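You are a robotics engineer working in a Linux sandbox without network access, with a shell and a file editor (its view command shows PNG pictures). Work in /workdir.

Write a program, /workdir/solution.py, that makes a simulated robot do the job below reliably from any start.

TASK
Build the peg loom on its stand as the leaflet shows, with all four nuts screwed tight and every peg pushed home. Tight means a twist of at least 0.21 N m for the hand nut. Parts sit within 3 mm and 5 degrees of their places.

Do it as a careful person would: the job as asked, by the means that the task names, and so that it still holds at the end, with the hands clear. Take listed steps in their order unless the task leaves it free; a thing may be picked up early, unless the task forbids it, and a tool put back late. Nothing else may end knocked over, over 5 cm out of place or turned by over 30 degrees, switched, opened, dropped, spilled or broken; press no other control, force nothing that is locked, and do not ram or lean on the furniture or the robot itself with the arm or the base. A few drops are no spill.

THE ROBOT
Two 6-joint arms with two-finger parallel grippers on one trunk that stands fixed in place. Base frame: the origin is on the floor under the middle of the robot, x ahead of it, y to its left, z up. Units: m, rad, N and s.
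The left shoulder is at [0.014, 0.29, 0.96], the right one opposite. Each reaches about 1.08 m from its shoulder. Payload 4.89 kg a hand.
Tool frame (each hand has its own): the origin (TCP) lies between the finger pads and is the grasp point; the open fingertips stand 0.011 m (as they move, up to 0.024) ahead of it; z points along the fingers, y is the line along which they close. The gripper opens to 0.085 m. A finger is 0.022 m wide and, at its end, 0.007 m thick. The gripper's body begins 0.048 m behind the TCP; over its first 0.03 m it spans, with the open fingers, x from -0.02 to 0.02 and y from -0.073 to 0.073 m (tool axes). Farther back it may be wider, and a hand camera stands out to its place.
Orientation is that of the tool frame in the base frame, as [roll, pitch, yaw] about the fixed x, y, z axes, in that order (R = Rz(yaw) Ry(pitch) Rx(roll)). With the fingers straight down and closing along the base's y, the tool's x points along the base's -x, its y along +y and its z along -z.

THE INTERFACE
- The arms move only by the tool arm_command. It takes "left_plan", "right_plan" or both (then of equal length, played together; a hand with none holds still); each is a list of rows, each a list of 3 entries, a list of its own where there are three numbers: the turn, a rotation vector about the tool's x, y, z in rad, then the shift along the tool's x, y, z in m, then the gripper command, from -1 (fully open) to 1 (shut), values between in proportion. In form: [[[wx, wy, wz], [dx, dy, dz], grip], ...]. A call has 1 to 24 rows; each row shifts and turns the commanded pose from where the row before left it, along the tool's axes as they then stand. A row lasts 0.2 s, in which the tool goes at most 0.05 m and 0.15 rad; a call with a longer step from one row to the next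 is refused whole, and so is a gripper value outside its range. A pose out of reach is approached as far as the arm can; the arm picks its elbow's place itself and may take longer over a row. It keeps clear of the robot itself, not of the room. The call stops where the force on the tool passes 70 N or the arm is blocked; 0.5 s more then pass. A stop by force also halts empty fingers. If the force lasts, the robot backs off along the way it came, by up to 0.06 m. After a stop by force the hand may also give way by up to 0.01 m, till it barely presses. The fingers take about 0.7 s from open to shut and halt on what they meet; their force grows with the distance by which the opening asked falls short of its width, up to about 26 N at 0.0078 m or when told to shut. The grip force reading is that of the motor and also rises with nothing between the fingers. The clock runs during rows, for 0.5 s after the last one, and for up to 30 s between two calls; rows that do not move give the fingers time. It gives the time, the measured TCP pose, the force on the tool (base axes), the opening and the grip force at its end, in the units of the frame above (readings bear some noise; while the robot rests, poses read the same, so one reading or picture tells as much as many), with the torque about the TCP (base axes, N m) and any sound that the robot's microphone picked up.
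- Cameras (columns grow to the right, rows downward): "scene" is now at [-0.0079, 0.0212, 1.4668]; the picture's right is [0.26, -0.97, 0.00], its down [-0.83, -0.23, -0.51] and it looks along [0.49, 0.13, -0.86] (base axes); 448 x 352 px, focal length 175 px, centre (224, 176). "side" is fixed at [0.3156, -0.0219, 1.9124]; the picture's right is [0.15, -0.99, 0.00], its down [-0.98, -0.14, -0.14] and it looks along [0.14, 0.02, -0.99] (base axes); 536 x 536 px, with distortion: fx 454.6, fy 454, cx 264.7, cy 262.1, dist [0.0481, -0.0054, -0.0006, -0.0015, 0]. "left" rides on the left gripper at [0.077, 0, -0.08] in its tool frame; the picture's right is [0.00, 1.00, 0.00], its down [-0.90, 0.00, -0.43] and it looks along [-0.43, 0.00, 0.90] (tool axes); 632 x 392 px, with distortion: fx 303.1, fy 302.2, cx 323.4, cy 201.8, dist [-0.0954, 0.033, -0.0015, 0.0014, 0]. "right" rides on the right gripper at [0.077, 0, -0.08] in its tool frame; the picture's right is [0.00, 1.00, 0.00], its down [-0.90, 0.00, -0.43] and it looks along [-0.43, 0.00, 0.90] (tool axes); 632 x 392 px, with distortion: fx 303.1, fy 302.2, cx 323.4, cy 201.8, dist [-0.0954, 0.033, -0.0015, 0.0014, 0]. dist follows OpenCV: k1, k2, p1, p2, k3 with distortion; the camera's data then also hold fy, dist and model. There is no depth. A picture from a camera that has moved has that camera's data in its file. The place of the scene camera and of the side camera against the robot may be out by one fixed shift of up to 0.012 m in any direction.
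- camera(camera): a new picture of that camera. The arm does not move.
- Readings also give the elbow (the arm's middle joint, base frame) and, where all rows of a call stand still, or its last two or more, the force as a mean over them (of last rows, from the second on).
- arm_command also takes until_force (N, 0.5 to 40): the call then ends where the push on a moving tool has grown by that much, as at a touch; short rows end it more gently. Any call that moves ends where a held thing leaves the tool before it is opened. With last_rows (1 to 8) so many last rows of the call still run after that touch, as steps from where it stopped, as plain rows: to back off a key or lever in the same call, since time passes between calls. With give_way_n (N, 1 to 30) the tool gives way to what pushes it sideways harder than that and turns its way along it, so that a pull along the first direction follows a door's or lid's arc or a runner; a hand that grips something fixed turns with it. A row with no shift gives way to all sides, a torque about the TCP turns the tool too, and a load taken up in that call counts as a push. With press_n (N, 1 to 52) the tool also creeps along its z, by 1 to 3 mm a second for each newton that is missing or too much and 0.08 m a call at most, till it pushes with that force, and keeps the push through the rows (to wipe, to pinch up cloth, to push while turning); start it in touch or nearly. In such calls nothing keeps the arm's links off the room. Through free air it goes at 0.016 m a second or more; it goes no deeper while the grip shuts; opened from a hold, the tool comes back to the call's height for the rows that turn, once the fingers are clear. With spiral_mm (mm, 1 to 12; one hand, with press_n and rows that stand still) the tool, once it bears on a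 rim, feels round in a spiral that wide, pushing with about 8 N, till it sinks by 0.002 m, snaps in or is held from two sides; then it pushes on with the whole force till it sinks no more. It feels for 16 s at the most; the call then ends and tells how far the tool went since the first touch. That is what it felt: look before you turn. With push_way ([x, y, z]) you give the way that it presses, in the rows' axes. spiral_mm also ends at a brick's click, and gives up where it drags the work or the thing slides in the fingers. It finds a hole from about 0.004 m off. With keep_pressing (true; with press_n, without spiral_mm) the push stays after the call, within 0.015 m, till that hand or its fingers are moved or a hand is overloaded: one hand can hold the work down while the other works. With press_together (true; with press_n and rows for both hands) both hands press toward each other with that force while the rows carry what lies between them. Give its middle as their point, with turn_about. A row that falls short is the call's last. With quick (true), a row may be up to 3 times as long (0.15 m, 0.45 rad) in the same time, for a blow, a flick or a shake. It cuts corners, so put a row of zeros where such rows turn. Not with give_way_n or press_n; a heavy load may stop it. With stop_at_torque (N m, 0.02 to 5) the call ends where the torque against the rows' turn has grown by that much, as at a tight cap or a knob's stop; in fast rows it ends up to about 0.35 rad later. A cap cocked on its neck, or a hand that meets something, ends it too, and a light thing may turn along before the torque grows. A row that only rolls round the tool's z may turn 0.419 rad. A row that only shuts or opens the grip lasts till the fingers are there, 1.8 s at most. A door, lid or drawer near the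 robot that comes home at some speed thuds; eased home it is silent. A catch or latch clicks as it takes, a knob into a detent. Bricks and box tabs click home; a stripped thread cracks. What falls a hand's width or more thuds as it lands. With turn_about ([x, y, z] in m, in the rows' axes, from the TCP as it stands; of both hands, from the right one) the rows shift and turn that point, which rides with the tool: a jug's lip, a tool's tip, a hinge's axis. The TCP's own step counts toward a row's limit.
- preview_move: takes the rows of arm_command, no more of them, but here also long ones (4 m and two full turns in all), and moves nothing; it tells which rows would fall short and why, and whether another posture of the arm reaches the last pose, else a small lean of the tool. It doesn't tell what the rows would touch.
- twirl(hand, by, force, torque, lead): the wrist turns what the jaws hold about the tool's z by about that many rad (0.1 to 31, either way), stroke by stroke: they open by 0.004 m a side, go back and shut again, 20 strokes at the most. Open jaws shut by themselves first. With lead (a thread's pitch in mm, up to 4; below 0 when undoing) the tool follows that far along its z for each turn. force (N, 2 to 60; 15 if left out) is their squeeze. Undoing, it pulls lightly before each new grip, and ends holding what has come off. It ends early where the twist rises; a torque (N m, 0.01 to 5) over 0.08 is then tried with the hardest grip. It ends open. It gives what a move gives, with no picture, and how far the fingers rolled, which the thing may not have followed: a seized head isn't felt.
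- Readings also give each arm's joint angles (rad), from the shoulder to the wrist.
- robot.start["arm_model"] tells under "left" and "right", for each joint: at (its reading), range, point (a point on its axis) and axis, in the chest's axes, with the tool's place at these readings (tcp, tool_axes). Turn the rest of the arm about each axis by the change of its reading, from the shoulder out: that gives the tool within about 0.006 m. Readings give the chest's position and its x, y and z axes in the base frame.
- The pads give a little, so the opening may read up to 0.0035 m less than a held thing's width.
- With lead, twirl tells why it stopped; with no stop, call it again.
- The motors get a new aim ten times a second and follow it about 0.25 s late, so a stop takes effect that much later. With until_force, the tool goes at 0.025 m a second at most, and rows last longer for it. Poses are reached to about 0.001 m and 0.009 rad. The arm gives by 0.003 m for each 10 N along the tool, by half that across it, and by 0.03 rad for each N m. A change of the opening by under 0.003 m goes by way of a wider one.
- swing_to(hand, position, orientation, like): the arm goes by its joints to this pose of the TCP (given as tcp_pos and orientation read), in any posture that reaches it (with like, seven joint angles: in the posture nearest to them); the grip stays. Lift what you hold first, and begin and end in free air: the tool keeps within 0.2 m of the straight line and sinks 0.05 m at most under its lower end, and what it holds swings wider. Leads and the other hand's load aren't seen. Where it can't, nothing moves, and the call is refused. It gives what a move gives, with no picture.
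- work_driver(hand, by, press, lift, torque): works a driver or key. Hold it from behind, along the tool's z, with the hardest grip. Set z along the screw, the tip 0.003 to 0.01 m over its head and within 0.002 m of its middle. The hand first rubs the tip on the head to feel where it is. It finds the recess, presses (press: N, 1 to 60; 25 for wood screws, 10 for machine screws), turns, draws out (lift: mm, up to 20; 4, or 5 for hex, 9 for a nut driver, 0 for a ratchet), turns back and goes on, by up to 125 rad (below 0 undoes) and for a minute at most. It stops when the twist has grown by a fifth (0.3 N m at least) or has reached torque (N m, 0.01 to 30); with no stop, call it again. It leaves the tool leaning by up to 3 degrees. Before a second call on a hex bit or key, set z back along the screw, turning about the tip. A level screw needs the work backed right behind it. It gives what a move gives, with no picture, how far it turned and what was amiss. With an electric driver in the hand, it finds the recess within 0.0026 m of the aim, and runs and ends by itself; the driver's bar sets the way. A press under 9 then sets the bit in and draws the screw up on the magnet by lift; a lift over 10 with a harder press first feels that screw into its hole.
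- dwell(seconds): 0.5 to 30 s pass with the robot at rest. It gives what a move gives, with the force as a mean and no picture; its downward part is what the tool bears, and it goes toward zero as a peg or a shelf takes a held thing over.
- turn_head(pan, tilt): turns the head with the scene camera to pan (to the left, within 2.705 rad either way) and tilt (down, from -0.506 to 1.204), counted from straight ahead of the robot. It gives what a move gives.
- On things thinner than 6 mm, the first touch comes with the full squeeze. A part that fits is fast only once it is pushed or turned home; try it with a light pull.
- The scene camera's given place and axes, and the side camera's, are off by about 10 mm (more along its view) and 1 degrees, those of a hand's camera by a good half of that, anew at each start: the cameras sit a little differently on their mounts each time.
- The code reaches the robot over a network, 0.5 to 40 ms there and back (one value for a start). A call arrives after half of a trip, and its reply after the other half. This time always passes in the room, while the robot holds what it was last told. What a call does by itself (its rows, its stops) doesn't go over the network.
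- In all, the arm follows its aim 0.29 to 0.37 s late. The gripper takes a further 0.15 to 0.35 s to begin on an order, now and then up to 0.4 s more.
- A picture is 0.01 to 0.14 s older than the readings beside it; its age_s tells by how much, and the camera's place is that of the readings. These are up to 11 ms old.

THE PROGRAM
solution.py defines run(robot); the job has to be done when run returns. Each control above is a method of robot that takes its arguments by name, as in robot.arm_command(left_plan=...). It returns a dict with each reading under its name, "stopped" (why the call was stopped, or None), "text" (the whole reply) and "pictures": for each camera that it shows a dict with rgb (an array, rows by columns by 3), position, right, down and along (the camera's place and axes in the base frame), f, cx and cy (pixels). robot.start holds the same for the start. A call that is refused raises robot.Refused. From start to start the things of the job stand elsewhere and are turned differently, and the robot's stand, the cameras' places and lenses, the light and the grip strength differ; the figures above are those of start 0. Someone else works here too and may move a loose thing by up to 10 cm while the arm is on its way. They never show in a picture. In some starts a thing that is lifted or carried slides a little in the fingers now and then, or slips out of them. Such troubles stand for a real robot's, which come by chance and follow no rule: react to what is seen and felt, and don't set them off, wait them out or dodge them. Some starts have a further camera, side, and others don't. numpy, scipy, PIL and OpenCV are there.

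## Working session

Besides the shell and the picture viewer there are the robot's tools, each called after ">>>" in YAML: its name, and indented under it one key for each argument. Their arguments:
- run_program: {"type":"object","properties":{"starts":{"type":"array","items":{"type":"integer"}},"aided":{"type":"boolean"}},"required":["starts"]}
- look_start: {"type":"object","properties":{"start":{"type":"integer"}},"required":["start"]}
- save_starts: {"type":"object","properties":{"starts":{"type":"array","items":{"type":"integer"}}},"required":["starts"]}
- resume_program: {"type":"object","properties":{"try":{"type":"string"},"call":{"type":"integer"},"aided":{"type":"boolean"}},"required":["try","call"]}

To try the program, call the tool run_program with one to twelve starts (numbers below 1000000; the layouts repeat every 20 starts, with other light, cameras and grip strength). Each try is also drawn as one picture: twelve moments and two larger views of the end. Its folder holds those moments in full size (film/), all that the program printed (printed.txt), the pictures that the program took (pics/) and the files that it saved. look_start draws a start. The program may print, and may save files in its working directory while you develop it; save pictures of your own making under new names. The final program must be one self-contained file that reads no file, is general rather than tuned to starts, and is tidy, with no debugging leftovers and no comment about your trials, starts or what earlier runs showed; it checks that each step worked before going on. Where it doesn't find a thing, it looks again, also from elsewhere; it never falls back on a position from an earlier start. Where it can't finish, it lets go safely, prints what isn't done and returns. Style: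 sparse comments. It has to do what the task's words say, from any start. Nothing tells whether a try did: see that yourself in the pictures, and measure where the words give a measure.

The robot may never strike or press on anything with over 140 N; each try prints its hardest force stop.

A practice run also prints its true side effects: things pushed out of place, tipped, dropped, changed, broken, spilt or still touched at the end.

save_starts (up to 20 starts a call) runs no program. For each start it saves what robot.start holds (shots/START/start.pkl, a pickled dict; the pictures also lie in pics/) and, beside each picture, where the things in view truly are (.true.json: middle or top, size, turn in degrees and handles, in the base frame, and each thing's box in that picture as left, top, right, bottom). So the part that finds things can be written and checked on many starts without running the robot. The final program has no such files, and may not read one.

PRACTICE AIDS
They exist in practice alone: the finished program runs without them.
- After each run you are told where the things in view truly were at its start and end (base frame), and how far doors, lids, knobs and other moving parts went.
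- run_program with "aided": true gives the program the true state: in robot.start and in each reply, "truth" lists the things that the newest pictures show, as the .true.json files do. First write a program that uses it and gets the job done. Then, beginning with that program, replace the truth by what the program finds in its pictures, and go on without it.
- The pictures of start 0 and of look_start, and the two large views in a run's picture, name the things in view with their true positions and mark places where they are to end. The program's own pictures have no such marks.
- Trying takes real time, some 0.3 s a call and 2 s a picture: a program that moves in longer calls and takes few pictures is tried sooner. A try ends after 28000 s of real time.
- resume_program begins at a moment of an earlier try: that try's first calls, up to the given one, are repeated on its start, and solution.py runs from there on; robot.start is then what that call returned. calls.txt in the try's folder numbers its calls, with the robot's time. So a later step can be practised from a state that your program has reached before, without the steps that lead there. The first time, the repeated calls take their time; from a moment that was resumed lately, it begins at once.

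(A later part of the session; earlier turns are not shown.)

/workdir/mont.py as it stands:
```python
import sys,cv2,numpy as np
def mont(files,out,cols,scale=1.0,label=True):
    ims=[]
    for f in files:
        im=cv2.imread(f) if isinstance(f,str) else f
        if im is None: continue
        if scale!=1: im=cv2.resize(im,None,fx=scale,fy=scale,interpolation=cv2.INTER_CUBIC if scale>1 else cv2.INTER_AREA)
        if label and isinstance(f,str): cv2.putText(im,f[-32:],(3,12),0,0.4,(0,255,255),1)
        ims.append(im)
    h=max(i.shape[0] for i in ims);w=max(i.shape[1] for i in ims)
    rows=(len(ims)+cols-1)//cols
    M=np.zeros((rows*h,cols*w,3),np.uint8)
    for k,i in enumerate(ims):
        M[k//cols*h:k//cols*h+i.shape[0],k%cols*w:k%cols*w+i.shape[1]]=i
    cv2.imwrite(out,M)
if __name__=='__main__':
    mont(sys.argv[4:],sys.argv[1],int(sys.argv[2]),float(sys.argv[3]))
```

View /workdir/v/a.png

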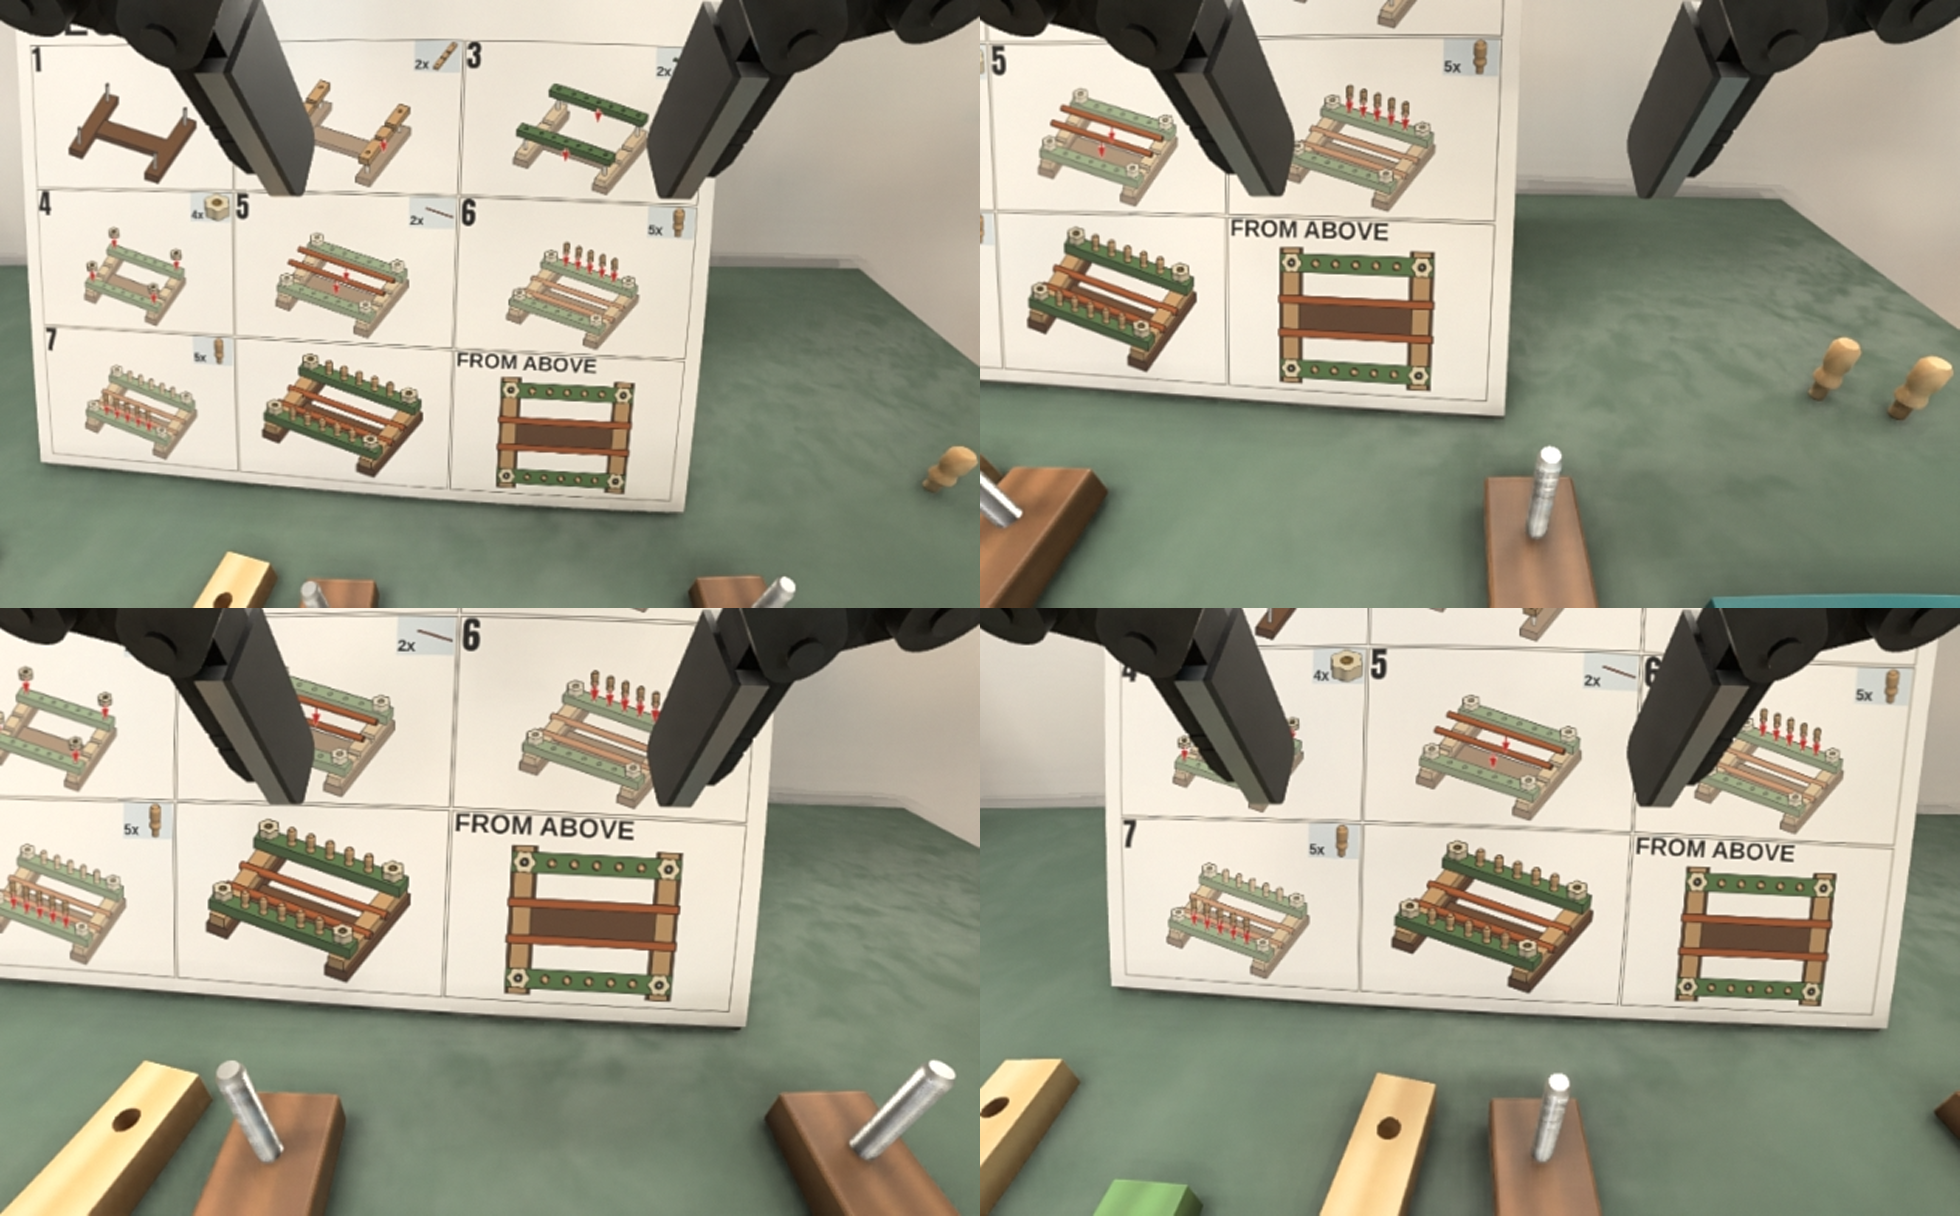

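View /workdir/v/b.png

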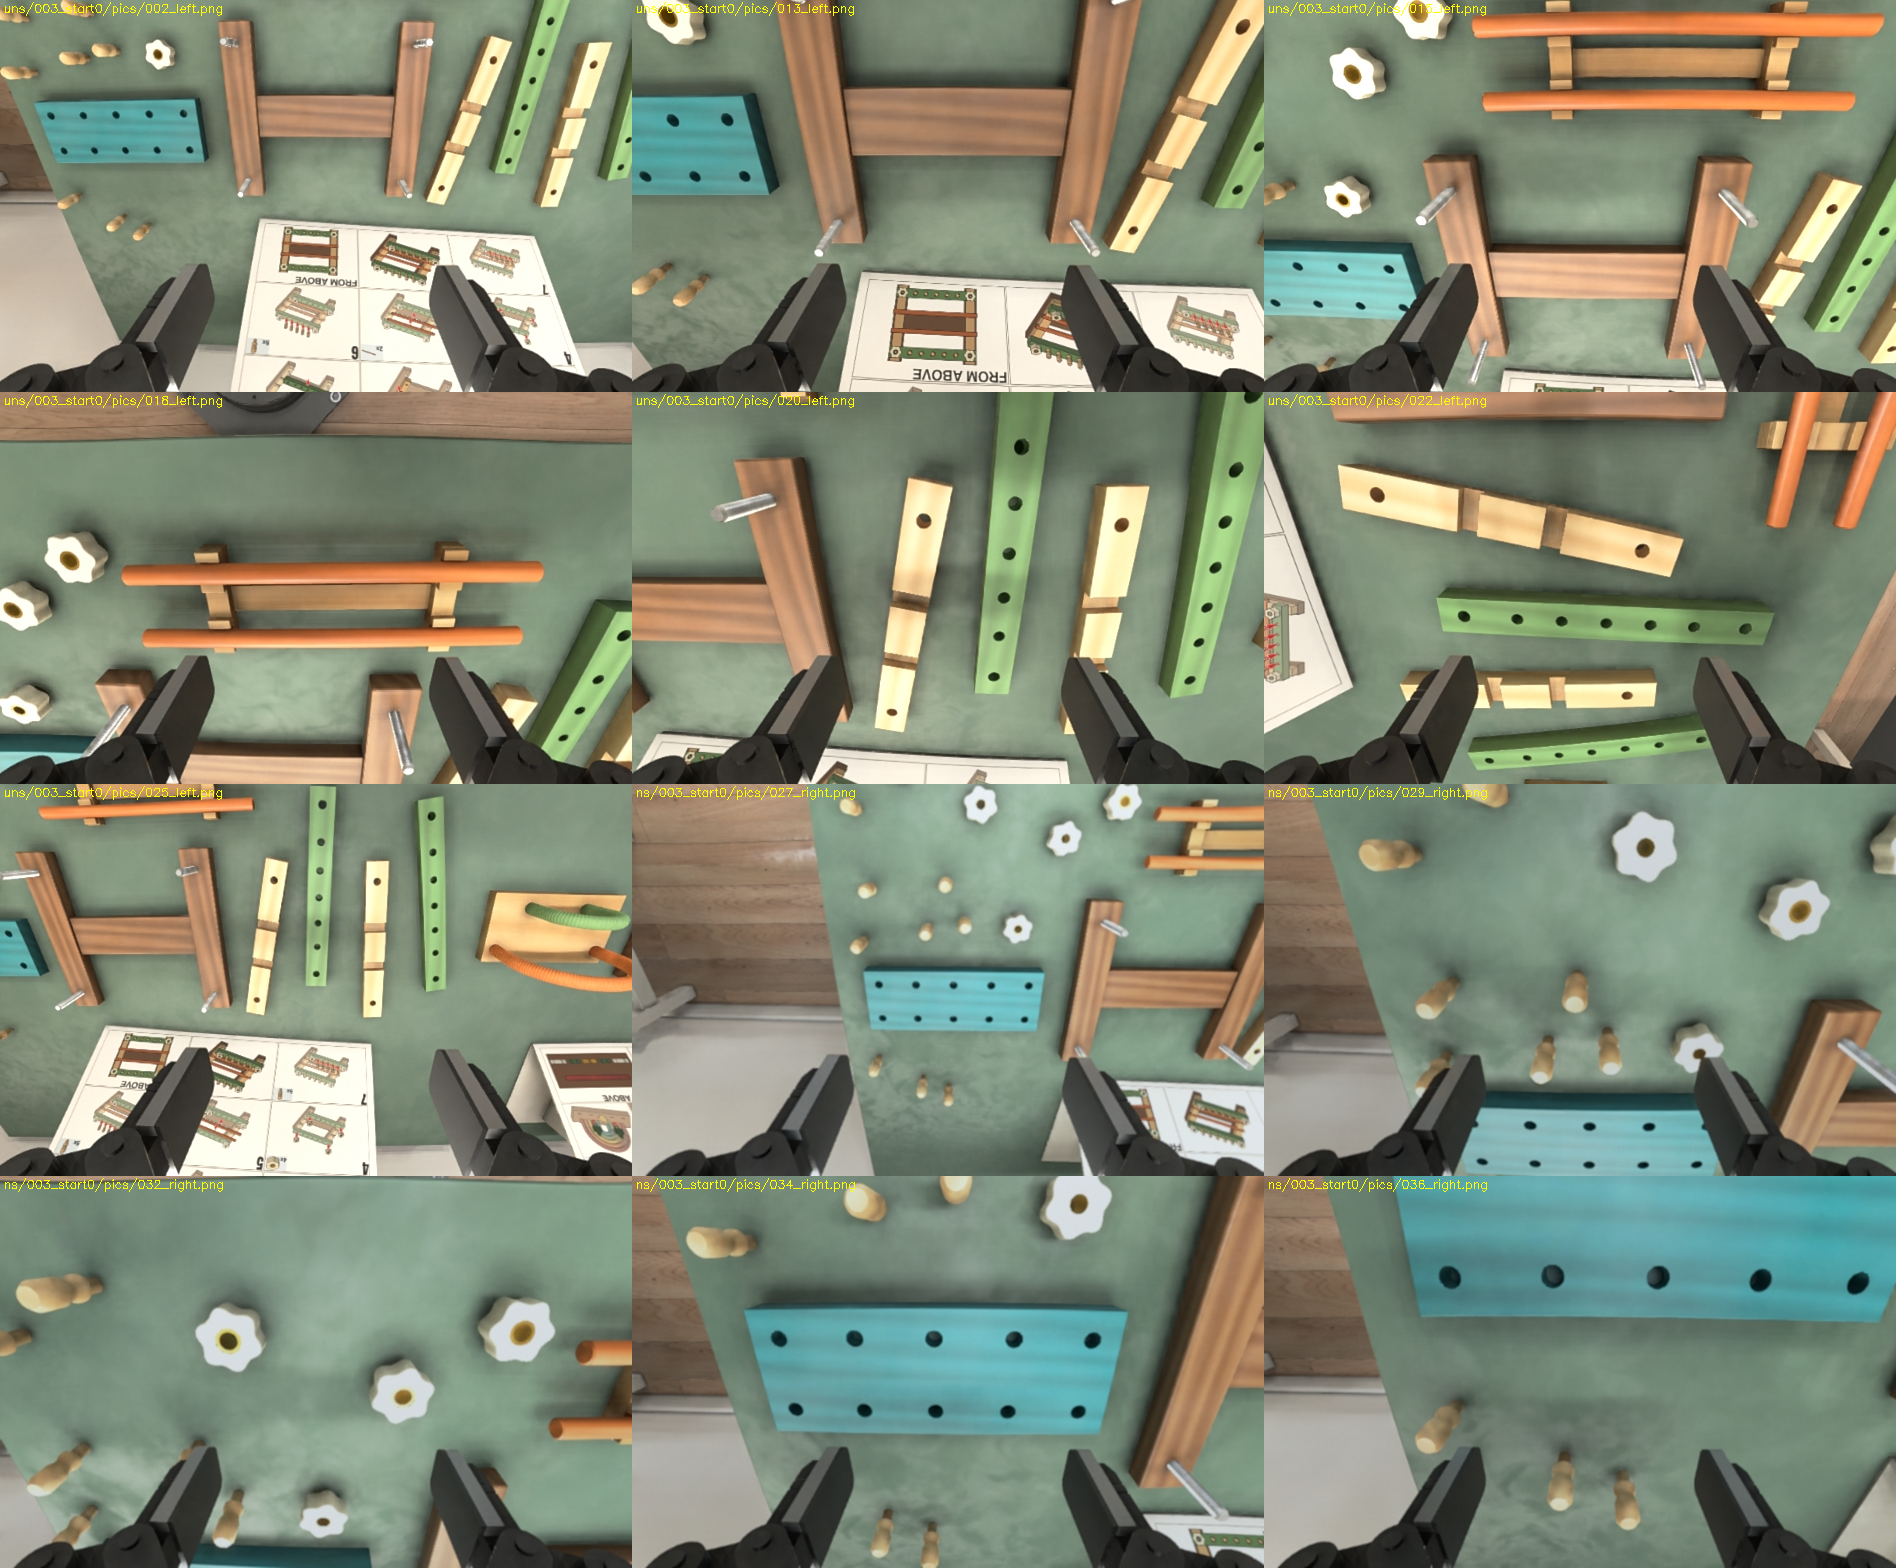

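```bash
cd /workdir; cat > base.py <<'E'
import numpy as np, cv2, pickle, time, os
from scipy.spatial.transform import Rotation as Rot
np.set_printoptions(precision=4,suppress=True,linewidth=160)
def pose(r,h):
    return np.array(r[h+'_tcp_pos']), Rot.from_euler('xyz',r[h+'_orientation']).as_matrix()
def down(yaw,pitch=0,roll=0):
    return Rot.from_euler('z',yaw).as_matrix()@np.diag([-1.,1,-1])@Rot.from_euler('yx',[pitch,roll]).as_matrix()
def rows(p0,R0,p1,R1,g,step=0.045,ast=0.14):
    rv=Rot.from_matrix(R0.T@R1).as_rotvec()
    n=max(1,int(np.ceil(max(np.linalg.norm(p1-p0)/step,np.linalg.norm(rv)/ast))))
    out=[];R=R0
    for i in range(n):
        out.append([(rv/n).tolist(),(R.T@(p1-p0)/n).tolist(),g])
        R=R@Rot.from_rotvec(rv/n).as_matrix()
    return out
class B:
    def __init__(s,robot):
        s.robot=robot;s.r=robot.start;s.log=[]
        s.cmd={h:pose(s.r,h) for h in('left','right')}
        s.g={'left':-1,'right':-1}
    def err(s,h,tag=''):
        p,R=s.cmd[h];q,Q=pose(s.r,h)
        print(tag,h,p,'err',np.round((q-p)*1000,1),np.round(1000*Rot.from_matrix(Q@R.T).as_rotvec(),1),s.r['stopped'],s.r['time_s'],'w',s.r[h+'_width'],s.r[h+'_grasp_force'],'F',s.r[h+'_contact_force'],s.r[h+'_ft_torque'])
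    def go(s,h,p,R,g=None,hold=0,step=0.045,**kw):
        if g is not None: s.g[h]=g
        p=np.array(p,float)
        rs=rows(*s.cmd[h],p,R,s.g[h],step)+[[[0,0,0],[0,0,0],s.g[h]]]*hold
        for i in range(0,len(rs),24):
            s.r=s.robot.arm_command(**{h+'_plan':rs[i:i+24]},**kw)
        s.cmd[h]=(p,R)
        s.err(h)
    def snap(s,h):
        r=s.robot.camera(camera=h)
        r['state']={k:v for k,v in s.r.items() if k not in('pictures','truth')}
        s.log.append(r)
        return r
E
cat base.py > solution.py; cat >> solution.py <<'E'
def run(robot):
    print(os.getcwd(),os.path.exists('/workdir/base.py'))
    b=B(robot)
    b.go('left',[0.5,0.11,1.05],down(0))
    for i in range(3):
        b.r=robot.dwell(seconds=0.5); b.err('left','dwell')
    b.go('left',[0.4,0.31,0.9],down(0.5))
    for i in range(3):
        b.go('left',[0.4,0.31,0.9],down(0.5))
    for i in range(1,6):
        b.go('left',[0.4+0.0003*i,0.31,0.9],down(0.5+0.002*i))
    for g in (-0.5,0,0.25,0.5,0.75,0.9,1,-1):
        b.go('left',b.cmd['left'][0],b.cmd['left'][1],g,hold=2); b.snap('left')
    def view(h,t,d,yaw,pitch,roll=0):
        R=down(yaw,pitch,roll)
        ax=R@np.array([-0.43,0,0.903])
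        p=np.array(t)-d*ax-R@np.array([0.077,0,-0.08])
        b.go(h,p,R,hold=3); b.snap(h)
    for t,d,yaw,pitch,roll in [(0.3,0.28,0,0,0),(0.3,0.28,0.8,0,0),(0.3,0.28,1.57,0,0),(0.3,0.28,1.57,0.44,0),(0.3,0.28,0,0.44,0),(0.3,0.28,-0.8,0.0,0),(0.3,0.28,-1.57,0,0),(0.3,0.25,-1.57,0.44,0),(0.3,0.25,0,-0.2,0),(0.11,0.25,0,0.44,0),(0.11,0.25,0,0,0),(0.11,0.25,1.57,0,0),(0.11,0.25,-1.57,0,0),(0.4,0.22,0,0.44,0),(0.4,0.22,1.57,0.44,0)]:
        view('left',[0.47,t,0.758],d,yaw,pitch,roll)
    b.go('left',[0.46,0.46,1.05],down(0))
    for t,d,yaw,pitch,roll in [(-0.13,0.28,0,0,0),(-0.13,0.28,0.8,0,0),(-0.13,0.28,1.57,0,0),(-0.13,0.28,1.57,0.44,0),(-0.13,0.28,0,0.44,0),(-0.13,0.28,-0.8,0.0,0),(-0.13,0.28,-1.57,0,0),(-0.13,0.25,-1.57,0.44,0),(-0.13,0.25,0,-0.2,0),(0.11,0.25,0,0.44,0),(0.11,0.25,0,0,0)]:
        view('right',[0.45,t,0.758],d,yaw,pitch,roll)
    view('right',[0.64,-0.18,0.758],0.19,0,-0.6)
    view('right',[0.36,-0.06,0.758],0.19,0.3,-0.3)
    pickle.dump(b.log,open('log.pkl','wb'))
E
```

```text
(no output)
```

>>> run_program:
  starts: [0]
  aided: true

```text
start 0: the program ran to its end; ended at 112 s after 87 calls; force stops 0; side effects: none; picture: runs/004_start0/film.png
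truly, at the start (base frame, m): loom stand middle [0.492, 0.11, 0.773], turned -90.0 degrees; notched rail middle [0.504, 0.284, 0.749], turned 168.0 degrees; peg bar middle [0.444, 0.354, 0.749], turned -2.0 degrees; lease rod middle [0.301, 0.163, 0.758], turned -89.0 degrees; warp peg middle [0.302, -0.248, 0.76], turned -75.0 degrees; warp peg middle [0.655, -0.158, 0.76], turned -60.0 degrees; warp peg middle [0.378, -0.239, 0.76], turned -24.0 degrees; warp peg middle [0.275, -0.198, 0.76], turned -45.0 degrees; warp peg middle [0.421, -0.181, 0.76], turned 166.0 degrees; notched rail middle [0.507, 0.426, 0.749], turned 2.0 degrees; peg bar middle [0.452, 0.495, 0.749], turned 10.0 degrees; lease rod middle [0.345, 0.164, 0.758], turned -89.0 degrees; warp peg middle [0.641, -0.195, 0.76], turned 171.0 degrees; warp peg middle [0.606, -0.256, 0.76], turned -65.0 degrees; warp peg middle [0.436, -0.255, 0.76], turned -75.0 degrees; warp peg middle [0.373, -0.16, 0.76], turned 7.0 degrees
truly, at the end (base frame, m): loom stand middle [0.492, 0.11, 0.773], turned -90.0 degrees; notched rail middle [0.504, 0.284, 0.749], turned 168.0 degrees; peg bar middle [0.444, 0.354, 0.749], turned -2.0 degrees; lease rod middle [0.301, 0.163, 0.758], turned -89.0 degrees; warp peg middle [0.302, -0.248, 0.76], turned -75.0 degrees; warp peg middle [0.655, -0.158, 0.76], turned -60.0 degrees; warp peg middle [0.378, -0.239, 0.76], turned -24.0 degrees; warp peg middle [0.275, -0.198, 0.76], turned -45.0 degrees; warp peg middle [0.421, -0.181, 0.76], turned 166.0 degrees; notched rail middle [0.507, 0.426, 0.749], turned 2.0 degrees; peg bar middle [0.452, 0.495, 0.749], turned 10.0 degrees; lease rod middle [0.345, 0.164, 0.758], turned -89.0 degrees; warp peg middle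 [0.641, -0.195, 0.76], turned 171.0 degrees; warp peg middle [0.606, -0.256, 0.76], turned -65.0 degrees; warp peg middle [0.436, -0.255, 0.76], turned -75.0 degrees; warp peg middle [0.373, -0.16, 0.76], turned 7.0 degrees
5 0.0 F [-0.9, -0.4, 1.1] [0.0, 0.01, 0.03]
 left [0.4395 0.11   0.9038] err [ 1.6 -1.1 -0.3] [-3.6 -0.   3.6] None 55.8 w 0.085 0.1 F [-0.4, 0.1, 0.0] [-0.03, -0.02, 0.01]
 left [0.47   0.0795 0.9038] err [ 1.  -0.2 -0.7] [ 2.   3.6 -2.4] None 59.5 w 0.085 0.1 F [0.1, 0.0, 0.2] [0.01, 0.01, -0.03]
 left [0.47   0.1405 0.9038] err [ 0.1 -0.2 -1. ] [ 0.  -1.6  4.4] None 66.1 w 0.085 0.0 F [0.1, -0.3, 0.0] [-0.01, 0.01, 0.01]
 left [0.5046 0.4    0.8729] err [-1.2  0.2 -1.5] [ 1.4 -2.   2.9] None 69.8 w 0.085 0.1 F [0.1, -0.5, 0.2] [0.0, 0.0, 0.01]
 left [0.47   0.4346 0.8729] err [ 0.2 -1.3  0. ] [ 0.   3.3 -0.9] None 73.5 w 0.085 0.1 F [-0.1, 0.1, 1.0] [0.03, 0.02, -0.01]
 left [0.46 0.46 1.05] err [-0.4 -1.8  0.8] [-1.6 -2.  -1.6] None 76.6 w 0.085 0.0 F [0.0, -0.5, -0.8] [0.0, 0.0, 0.0]
 right [ 0.4066 -0.13    0.9308] err [-1.   1.7  0.5] [0.4 0.  0.6] None 79.7 w 0.085 0.1 F [-0.3, -0.5, -0.4] [-0.01, -0.03, -0.01]
 right [ 0.4198 -0.1611  0.9308] err [-0.7  0.  -0.4] [-1.1 -1.1 -2.4] None 82.2 w 0.085 0.1 F [1.1, 0.9, -0.9] [-0.01, 0.01, 0.0]
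 right [ 0.45   -0.1734  0.9308] err [-0.3 -0.5 -0.1] [ 2.  -5.6  0.6] None 84.7 w 0.085 0.0 F [0.4, -0.1, 0.5] [0.01, 0.03, 0.02]
 right [ 0.45   -0.0956  0.9329] err [-0.6 -0.7  0.2] [-0.  -3.3 -0.9] None 86.8 w 0.085 0.0 F [-0.5, 0.4, 0.8] [-0.02, 0.02, 0.02]
 right [ 0.4844 -0.13    0.9329] err [-0.9  0.7  0.5] [0.5 0.  1.3] None 90.5 w 0.085 0.0 F [0.0, 0.1, -0.3] [0.01, 0.01, -0.02]
 right [ 0.4198 -0.0989  0.9308] err [-0.2  1.2 -0.6] [-1.2 -1.7 -2.6] None 93.2 w 0.085 0.0 F [-0.3, -0.3, -0.7] [-0.03, -0.01, -0.01]
 right [ 0.45   -0.0866  0.9308] err [-1.  -0.3  0.5] [-2.  -1.6  0.4] None 95.7 w 0.085 0.2 F [0.2, -0.3, -0.1] [0.0, -0.01, 0.02]
 right [ 0.45   -0.1645  0.9029] err [1.6 0.4 1.3] [2.  0.5 2.7] None 97.8 w 0.085 0.0 F [0.8, 0.4, -1.0] [0.01, 0.0, 0.0]
 right [ 0.3912 -0.13    0.8948] err [-1.1 -1.3 -0.3] [-0.4 -3.  -1.7] None 101.5 w 0.085 0.1 F [0.5, -0.7, 0.3] [0.0, -0.03, -0.01]
 right [0.4845 0.11   0.9029] err [-3.1 -0.1 -2. ] [-0.4 -2.   1.8] None 104.0 w 0.085 0.0 F [0.3, 0.2, 0.1] [0.02, 0.0, 0.01]
 right [0.4195 0.11   0.9038] err [-0.5  0.1 -0.8] [ 1.6 -2.   1.6] None 106.1 w 0.085 0.1 F [-0.6, 0.2, -0.4] [0.0, 0.0, 0.01]
 right [ 0.5844 -0.18    0.8309] err [0.8 0.3 2.2] [ 0.5 -1.  -3.3] None 109.0 w 0.085 0.2 F [0.0, -0.8, -0.3] [-0.01, 0.04, 0.01]
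 right [ 0.3299 -0.0693  0.8441] err [ 1.3 -1.8 -0.6] [-2.1 -4.8 -2.5] None 111.7 w 0.085 0.1 F [-0.3, -0.4, -0.3] [-0.05, 0.0, 0.02]
```

```bash
cd /workdir; head -34 runs/004_start0/printed.txt | cut -c1-200; python3 - <<'E'
import cv2,glob,pickle
from mont import mont
L=pickle.load(open('runs/004_start0/log.pkl','rb'))
ims=[list(l['pictures'].values())[0]['rgb'][:,:,::-1].copy() for l in L]
mont(ims[:8]+ims[-2:]+ims[8:10],'v/a.png',3,1)
print(L[0]['taken'],L[0]['truth'])
E
```

```text
/workdir/runs/004_start0 True
 left [0.5  0.11 1.05] err [ 2.4 -1.3 -0.4] [-1.6 -3.   1.6] None 1.5 w 0.0852 0.1 F [0.1, 0.0, 0.0] [-0.01, -0.01, 0.0]
dwell left [0.5  0.11 1.05] err [ 2.3 -1.4 -0.1] [ 0.4 -0.  -0.6] None 2.6 w 0.0852 0.0 F [-0.2, -0.7, -0.2] [-0.02, 0.02, 0.01]
dwell left [0.5  0.11 1.05] err [ 2.4 -1.4 -0.2] [ 0.4 -0.  -0.6] None 3.6 w 0.0852 0.1 F [0.6, -0.2, -0.7] [-0.01, -0.01, 0.02]
dwell left [0.5  0.11 1.05] err [ 2.4 -1.4 -0.2] [ 0.4 -0.  -0.6] None 4.6 w 0.0852 0.1 F [-0.5, 0.6, 0.0] [0.01, -0.03, 0.03]
 left [0.4  0.31 0.9 ] err [-0.9  0.   0. ] [-0.4  2.  -1.4] None 6.7 w 0.0852 0.1 F [-0.7, -0.3, 0.3] [0.02, -0.05, 0.01]
 left [0.4  0.31 0.9 ] err [-0.7  0.1  0.1] [-2.4  1.  -1.4] None 7.5 w 0.0852 0.0 F [0.8, 0.3, -0.3] [0.03, -0.03, -0.01]
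 left [0.4  0.31 0.9 ] err [-0.7  0.1  0.1] [-2.4  1.  -1.4] None 8.4 w 0.0852 0.0 F [0.2, 0.5, 0.6] [-0.03, 0.04, 0.03]
 left [0.4  0.31 0.9 ] err [-0.7  0.1  0.1] [-2.4  1.  -1.4] None 9.3 w 0.0852 0.0 F [0.6, -0.4, -0.2] [0.01, 0.0, 0.0]
 left [0.4003 0.31   0.9   ] err [-0.   0.4  0.3] [-2.4  1.  -1.4] None 10.1 w 0.0852 0.1 F [0.3, 0.9, 0.9] [-0.02, 0.02, -0.01]
 left [0.4006 0.31   0.9   ] err [-0.3  0.4  0.2] [-2.4  1.  -5.4] None 11.0 w 0.0852 0.0 F [-0.1, 0.7, 0.3] [0.0, 0.0, 0.05]
 left [0.4009 0.31   0.9   ] err [-0.3 -0.6  0.1] [-2.4  1.   1.6] None 11.9 w 0.0852 0.1 F [-0.4, 0.1, -0.1] [0.0, 0.01, -0.04]
 left [0.4012 0.31   0.9   ] err [ 0.5 -0.3  0.2] [-2.4  1.  -0.4] None 12.8 w 0.0852 0.0 F [-0.1, -0.6, 1.2] [0.04, -0.03, 0.02]
 left [0.4015 0.31   0.9   ] err [ 0.2 -0.3  0.2] [-2.4  1.  -0.4] None 13.6 w 0.0852 0.0 F [-0.5, 0.3, -0.4] [-0.02, 0.01, 0.0]
 left [0.4015 0.31   0.9   ] err [ 0.2 -0.3  0.1] [-2.4  1.  -2.4] None 15.3 w 0.0644 0.0 F [0.6, 0.1, 0.3] [0.0, -0.01, 0.0]
 left [0.4015 0.31   0.9   ] err [ 0.2 -0.3  0.2] [-2.4  1.  -0.4] None 17.0 w 0.0425 0.1 F [0.7, 0.9, 0.5] [0.01, 0.0, -0.03]
 left [0.4015 0.31   0.9   ] err [ 0.2 -0.3  0.2] [-2.4  1.  -0.4] None 18.7 w 0.0322 0.1 F [0.0, 0.0, 0.3] [0.0, 0.01, -0.01]
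 left [0.4015 0.31   0.9   ] err [ 0.2 -0.3  0.2] [-2.4  1.  -2.4] None 20.4 w 0.0212 0.0 F [0.8, -0.1, -0.4] [0.03, 0.03, 0.01]
 left [0.4015 0.31   0.9   ] err [ 0.2 -0.3  0.2] [-2.4  1.  -2.4] None 22.1 w 0.0101 0.2 F [0.8, -0.6, -0.9] [-0.03, -0.01, 0.02]
 left [0.4015 0.31   0.9   ] err [ 0.2 -0.3  0.2] [-2.4  1.  -2.4] None 23.6 w 0.0044 0.1 F [-0.9, 0.0, 0.4] [-0.03, 0.04, -0.02]
 left [0.4015 0.31   0.9   ] err [ 0.2 -0.3  0.2] [-2.4  1.  -2.4] None 25.3 w 0.0002 20.9 F [-0.2, 0.2, -0.2] [0.0, 0.01, 0.0]
 left [0.4015 0.31   0.9   ] err [ 0.2 -0.3  0.1] [-2.4  1.  -0.4] None 27.4 w 0.085 0.0 F [0.6, -0.4, 0.1] [0.0, 0.02, -0.04]
 left [0.4266 0.3    0.9308] err [-0.1  0.3  0.7] [-1.6 -0.   0.6] None 29.6 w 0.085 0.0 F [-0.5, 0.9, -0.5] [-0.01, 0.02, 0.01]
 left [0.4398 0.2689 0.9308] err [-0.8  0.1 -0.1] [-2.6  1.7  1.6] None 32.0 w 0.085 0.0 F [-0.7, -1.0, -0.5] [-0.01, 0.01, -0.01]
 left [0.47   0.2566 0.9308] err [-1.2 -0.6  0.2] [ 2.  -3.6 -4.4] None 34.6 w 0.085 0.1 F [-0.9, 0.0, 0.7] [0.01, 0.02, 0.01]
 left [0.47   0.3344 0.9329] err [0.7 0.3 1.6] [-3.  -5.1  3. ] None 36.7 w 0.085 0.0 F [0.2, -0.5, -0.1] [0.01, -0.02, 0.01]
 left [0.5044 0.3    0.9329] err [-0.3 -1.  -0.2] [1.4 0.  2.9] None 40.4 w 0.085 0.0 F [0.6, 0.1, -0.2] [0.03, 0.0, -0.04]
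 left [0.4398 0.3311 0.9308] err [ 0.7 -0.7  1.5] [-0.3 -2.5  4.4] None 43.1 w 0.085 0.1 F [0.2, -0.4, 0.1] [0.0, -0.01, -0.01]
 left [0.47   0.3434 0.9308] err [-0.8  0.   0.6] [-2.   3.6  4.4] None 45.6 w 0.085 0.1 F [-0.8, -0.3, 0.7] [-0.01, 0.0, -0.01]
 left [0.47   0.2655 0.9029] err [0.5 0.9 0.6] [-2.  -6.  -5.4] None 47.7 w 0.085 0.1 F [0.2, 0.2, 0.2] [0.01, 0.02, 0.0]
 left [0.4112 0.3    0.8948] err [-1.7 -1.  -0.6] [ 1.6 -3.  -1.3] None 51.4 w 0.085 0.0 F [0.7, 0.5, 0.0] [0.0, 0.02, -0.03]
 left [0.5045 0.11   0.9029] err [ 0.3 -0.2 -4.3] [0.5 1.  3.3] None 53.7 w 0.085 0.0 F [-0.9, -0.4, 1.1] [0.0, 0.01, 0.03]
 left [0.4395 0.11   0.9038] err [ 1.6 -1.1 -0.3] [-3.6 -0.   3.6] None 55.8 w 0.085 0.1 F [-0.4, 0.1, 0.0] [-0.03, -0.02, 0.01]
 left [0.47   0.0795 0.9038] err [ 1.  -0.2 -0.7] [ 2.   3.6 -2.4] None 59.5 w 0.085 0.1 F [0.1, 0.0, 0.2] [0.01, 0.01, -0.03]
 [{'name': 'loom stand', 'centre': [0.492, 0.11, 0.773], 'size': [0.236, 0.21, 0.065], 'yaw': -90.0, 'tilt': 0, 'foot_top_z': [0.74, 0.805]}, {'name': 'notched rail', 'centre': [0.504, 0.284, 0.749], 'size': [0.21, 0.026, 0.018], 'yaw': 168.0, 'tilt': 0, 'foot_top_z': [0.74, 0.758]}, {'name': 'peg bar', 'centre': [0.444, 0.354, 0.749], 'size': [0.236, 0.028, 0.018], 'yaw': -2.0, 'tilt': 0, 'foot_top_z': [0.74, 0.758]}, {'name': 'lease rod', 'centre': [0.301, 0.163, 0.758], 'size': [0.24, 0.012, 0.012], 'yaw': -89.0, 'tilt': 0, 'foot_top_z': [0.752, 0.764]}, {'name': 'warp peg', 'centre': [0.302, -0.248, 0.76], 'size': [0.013, 0.013, 0.039], 'yaw': -75.0, 'tilt': 0, 'foot_top_z': [0.74, 0.779]}, {'name': 'warp peg', 'centre': [0.655, -0.158, 0.76], 'size': [0.013, 0.013, 0.039], 'yaw': -60.0, 'tilt': 0, 'foot_top_z': [0.74, 0.779]}, {'name': 'warp peg', 'centre': [0.378, -0.239, 0.76], 'size': [0.013, 0.013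, 0.039], 'yaw': -24.0, 'tilt': 0, 'foot_top_z': [0.74, 0.779]}, {'name': 'warp peg', 'centre': [0.275, -0.198, 0.76], 'size': [0.013, 0.013, 0.039], 'yaw': -45.0, 'tilt': 0, 'foot_top_z': [0.74, 0.779]}, {'name': 'warp peg', 'centre': [0.421, -0.181, 0.76], 'size': [0.013, 0.013, 0.039], 'yaw': 166.0, 'tilt': 0, 'foot_top_z': [0.74, 0.779]}, {'name': 'notched rail', 'centre': [0.507, 0.426, 0.749], 'size': [0.21, 0.026, 0.018], 'yaw': 2.0, 'tilt': 0, 'foot_top_z': [0.74, 0.758]}, {'name': 'peg bar', 'centre': [0.452, 0.495, 0.749], 'size': [0.236, 0.028, 0.018], 'yaw': 10.0, 'tilt': 0, 'foot_top_z': [0.74, 0.758]}, {'name': 'lease rod', 'centre': [0.345, 0.164, 0.758], 'size': [0.24, 0.012, 0.012], 'yaw': -89.0, 'tilt': 0, 'foot_top_z': [0.752, 0.764]}, {'name': 'warp peg', 'centre': [0.641, -0.195, 0.76], 'size': [0.013, 0.013, 0.039], 'yaw': 171.0, 'tilt': 0, 'foot_top_z': [0.74, 0.779]}, {'name': 'warp peg', 'centre': [0.606, -0.256, 0.76], 'size': [0.013, 0.013, 0.039], 'yaw': -65.0, 'tilt': 0, 'foot_top_z': [0.74, 0.779]}, {'name': 'warp peg', 'centre': [0.436, -0.255, 0.76], 'size': [0.013, 0.013, 0.039], 'yaw': -75.0, 'tilt': 0, 'foot_top_z': [0.74, 0.779]}, {'name': 'warp peg', 'centre': [0.373, -0.16, 0.76], 'size': [0.013, 0.013, 0.039], 'yaw': 7.0, 'tilt': 0, 'foot_top_z': [0.74, 0.779]}]
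```

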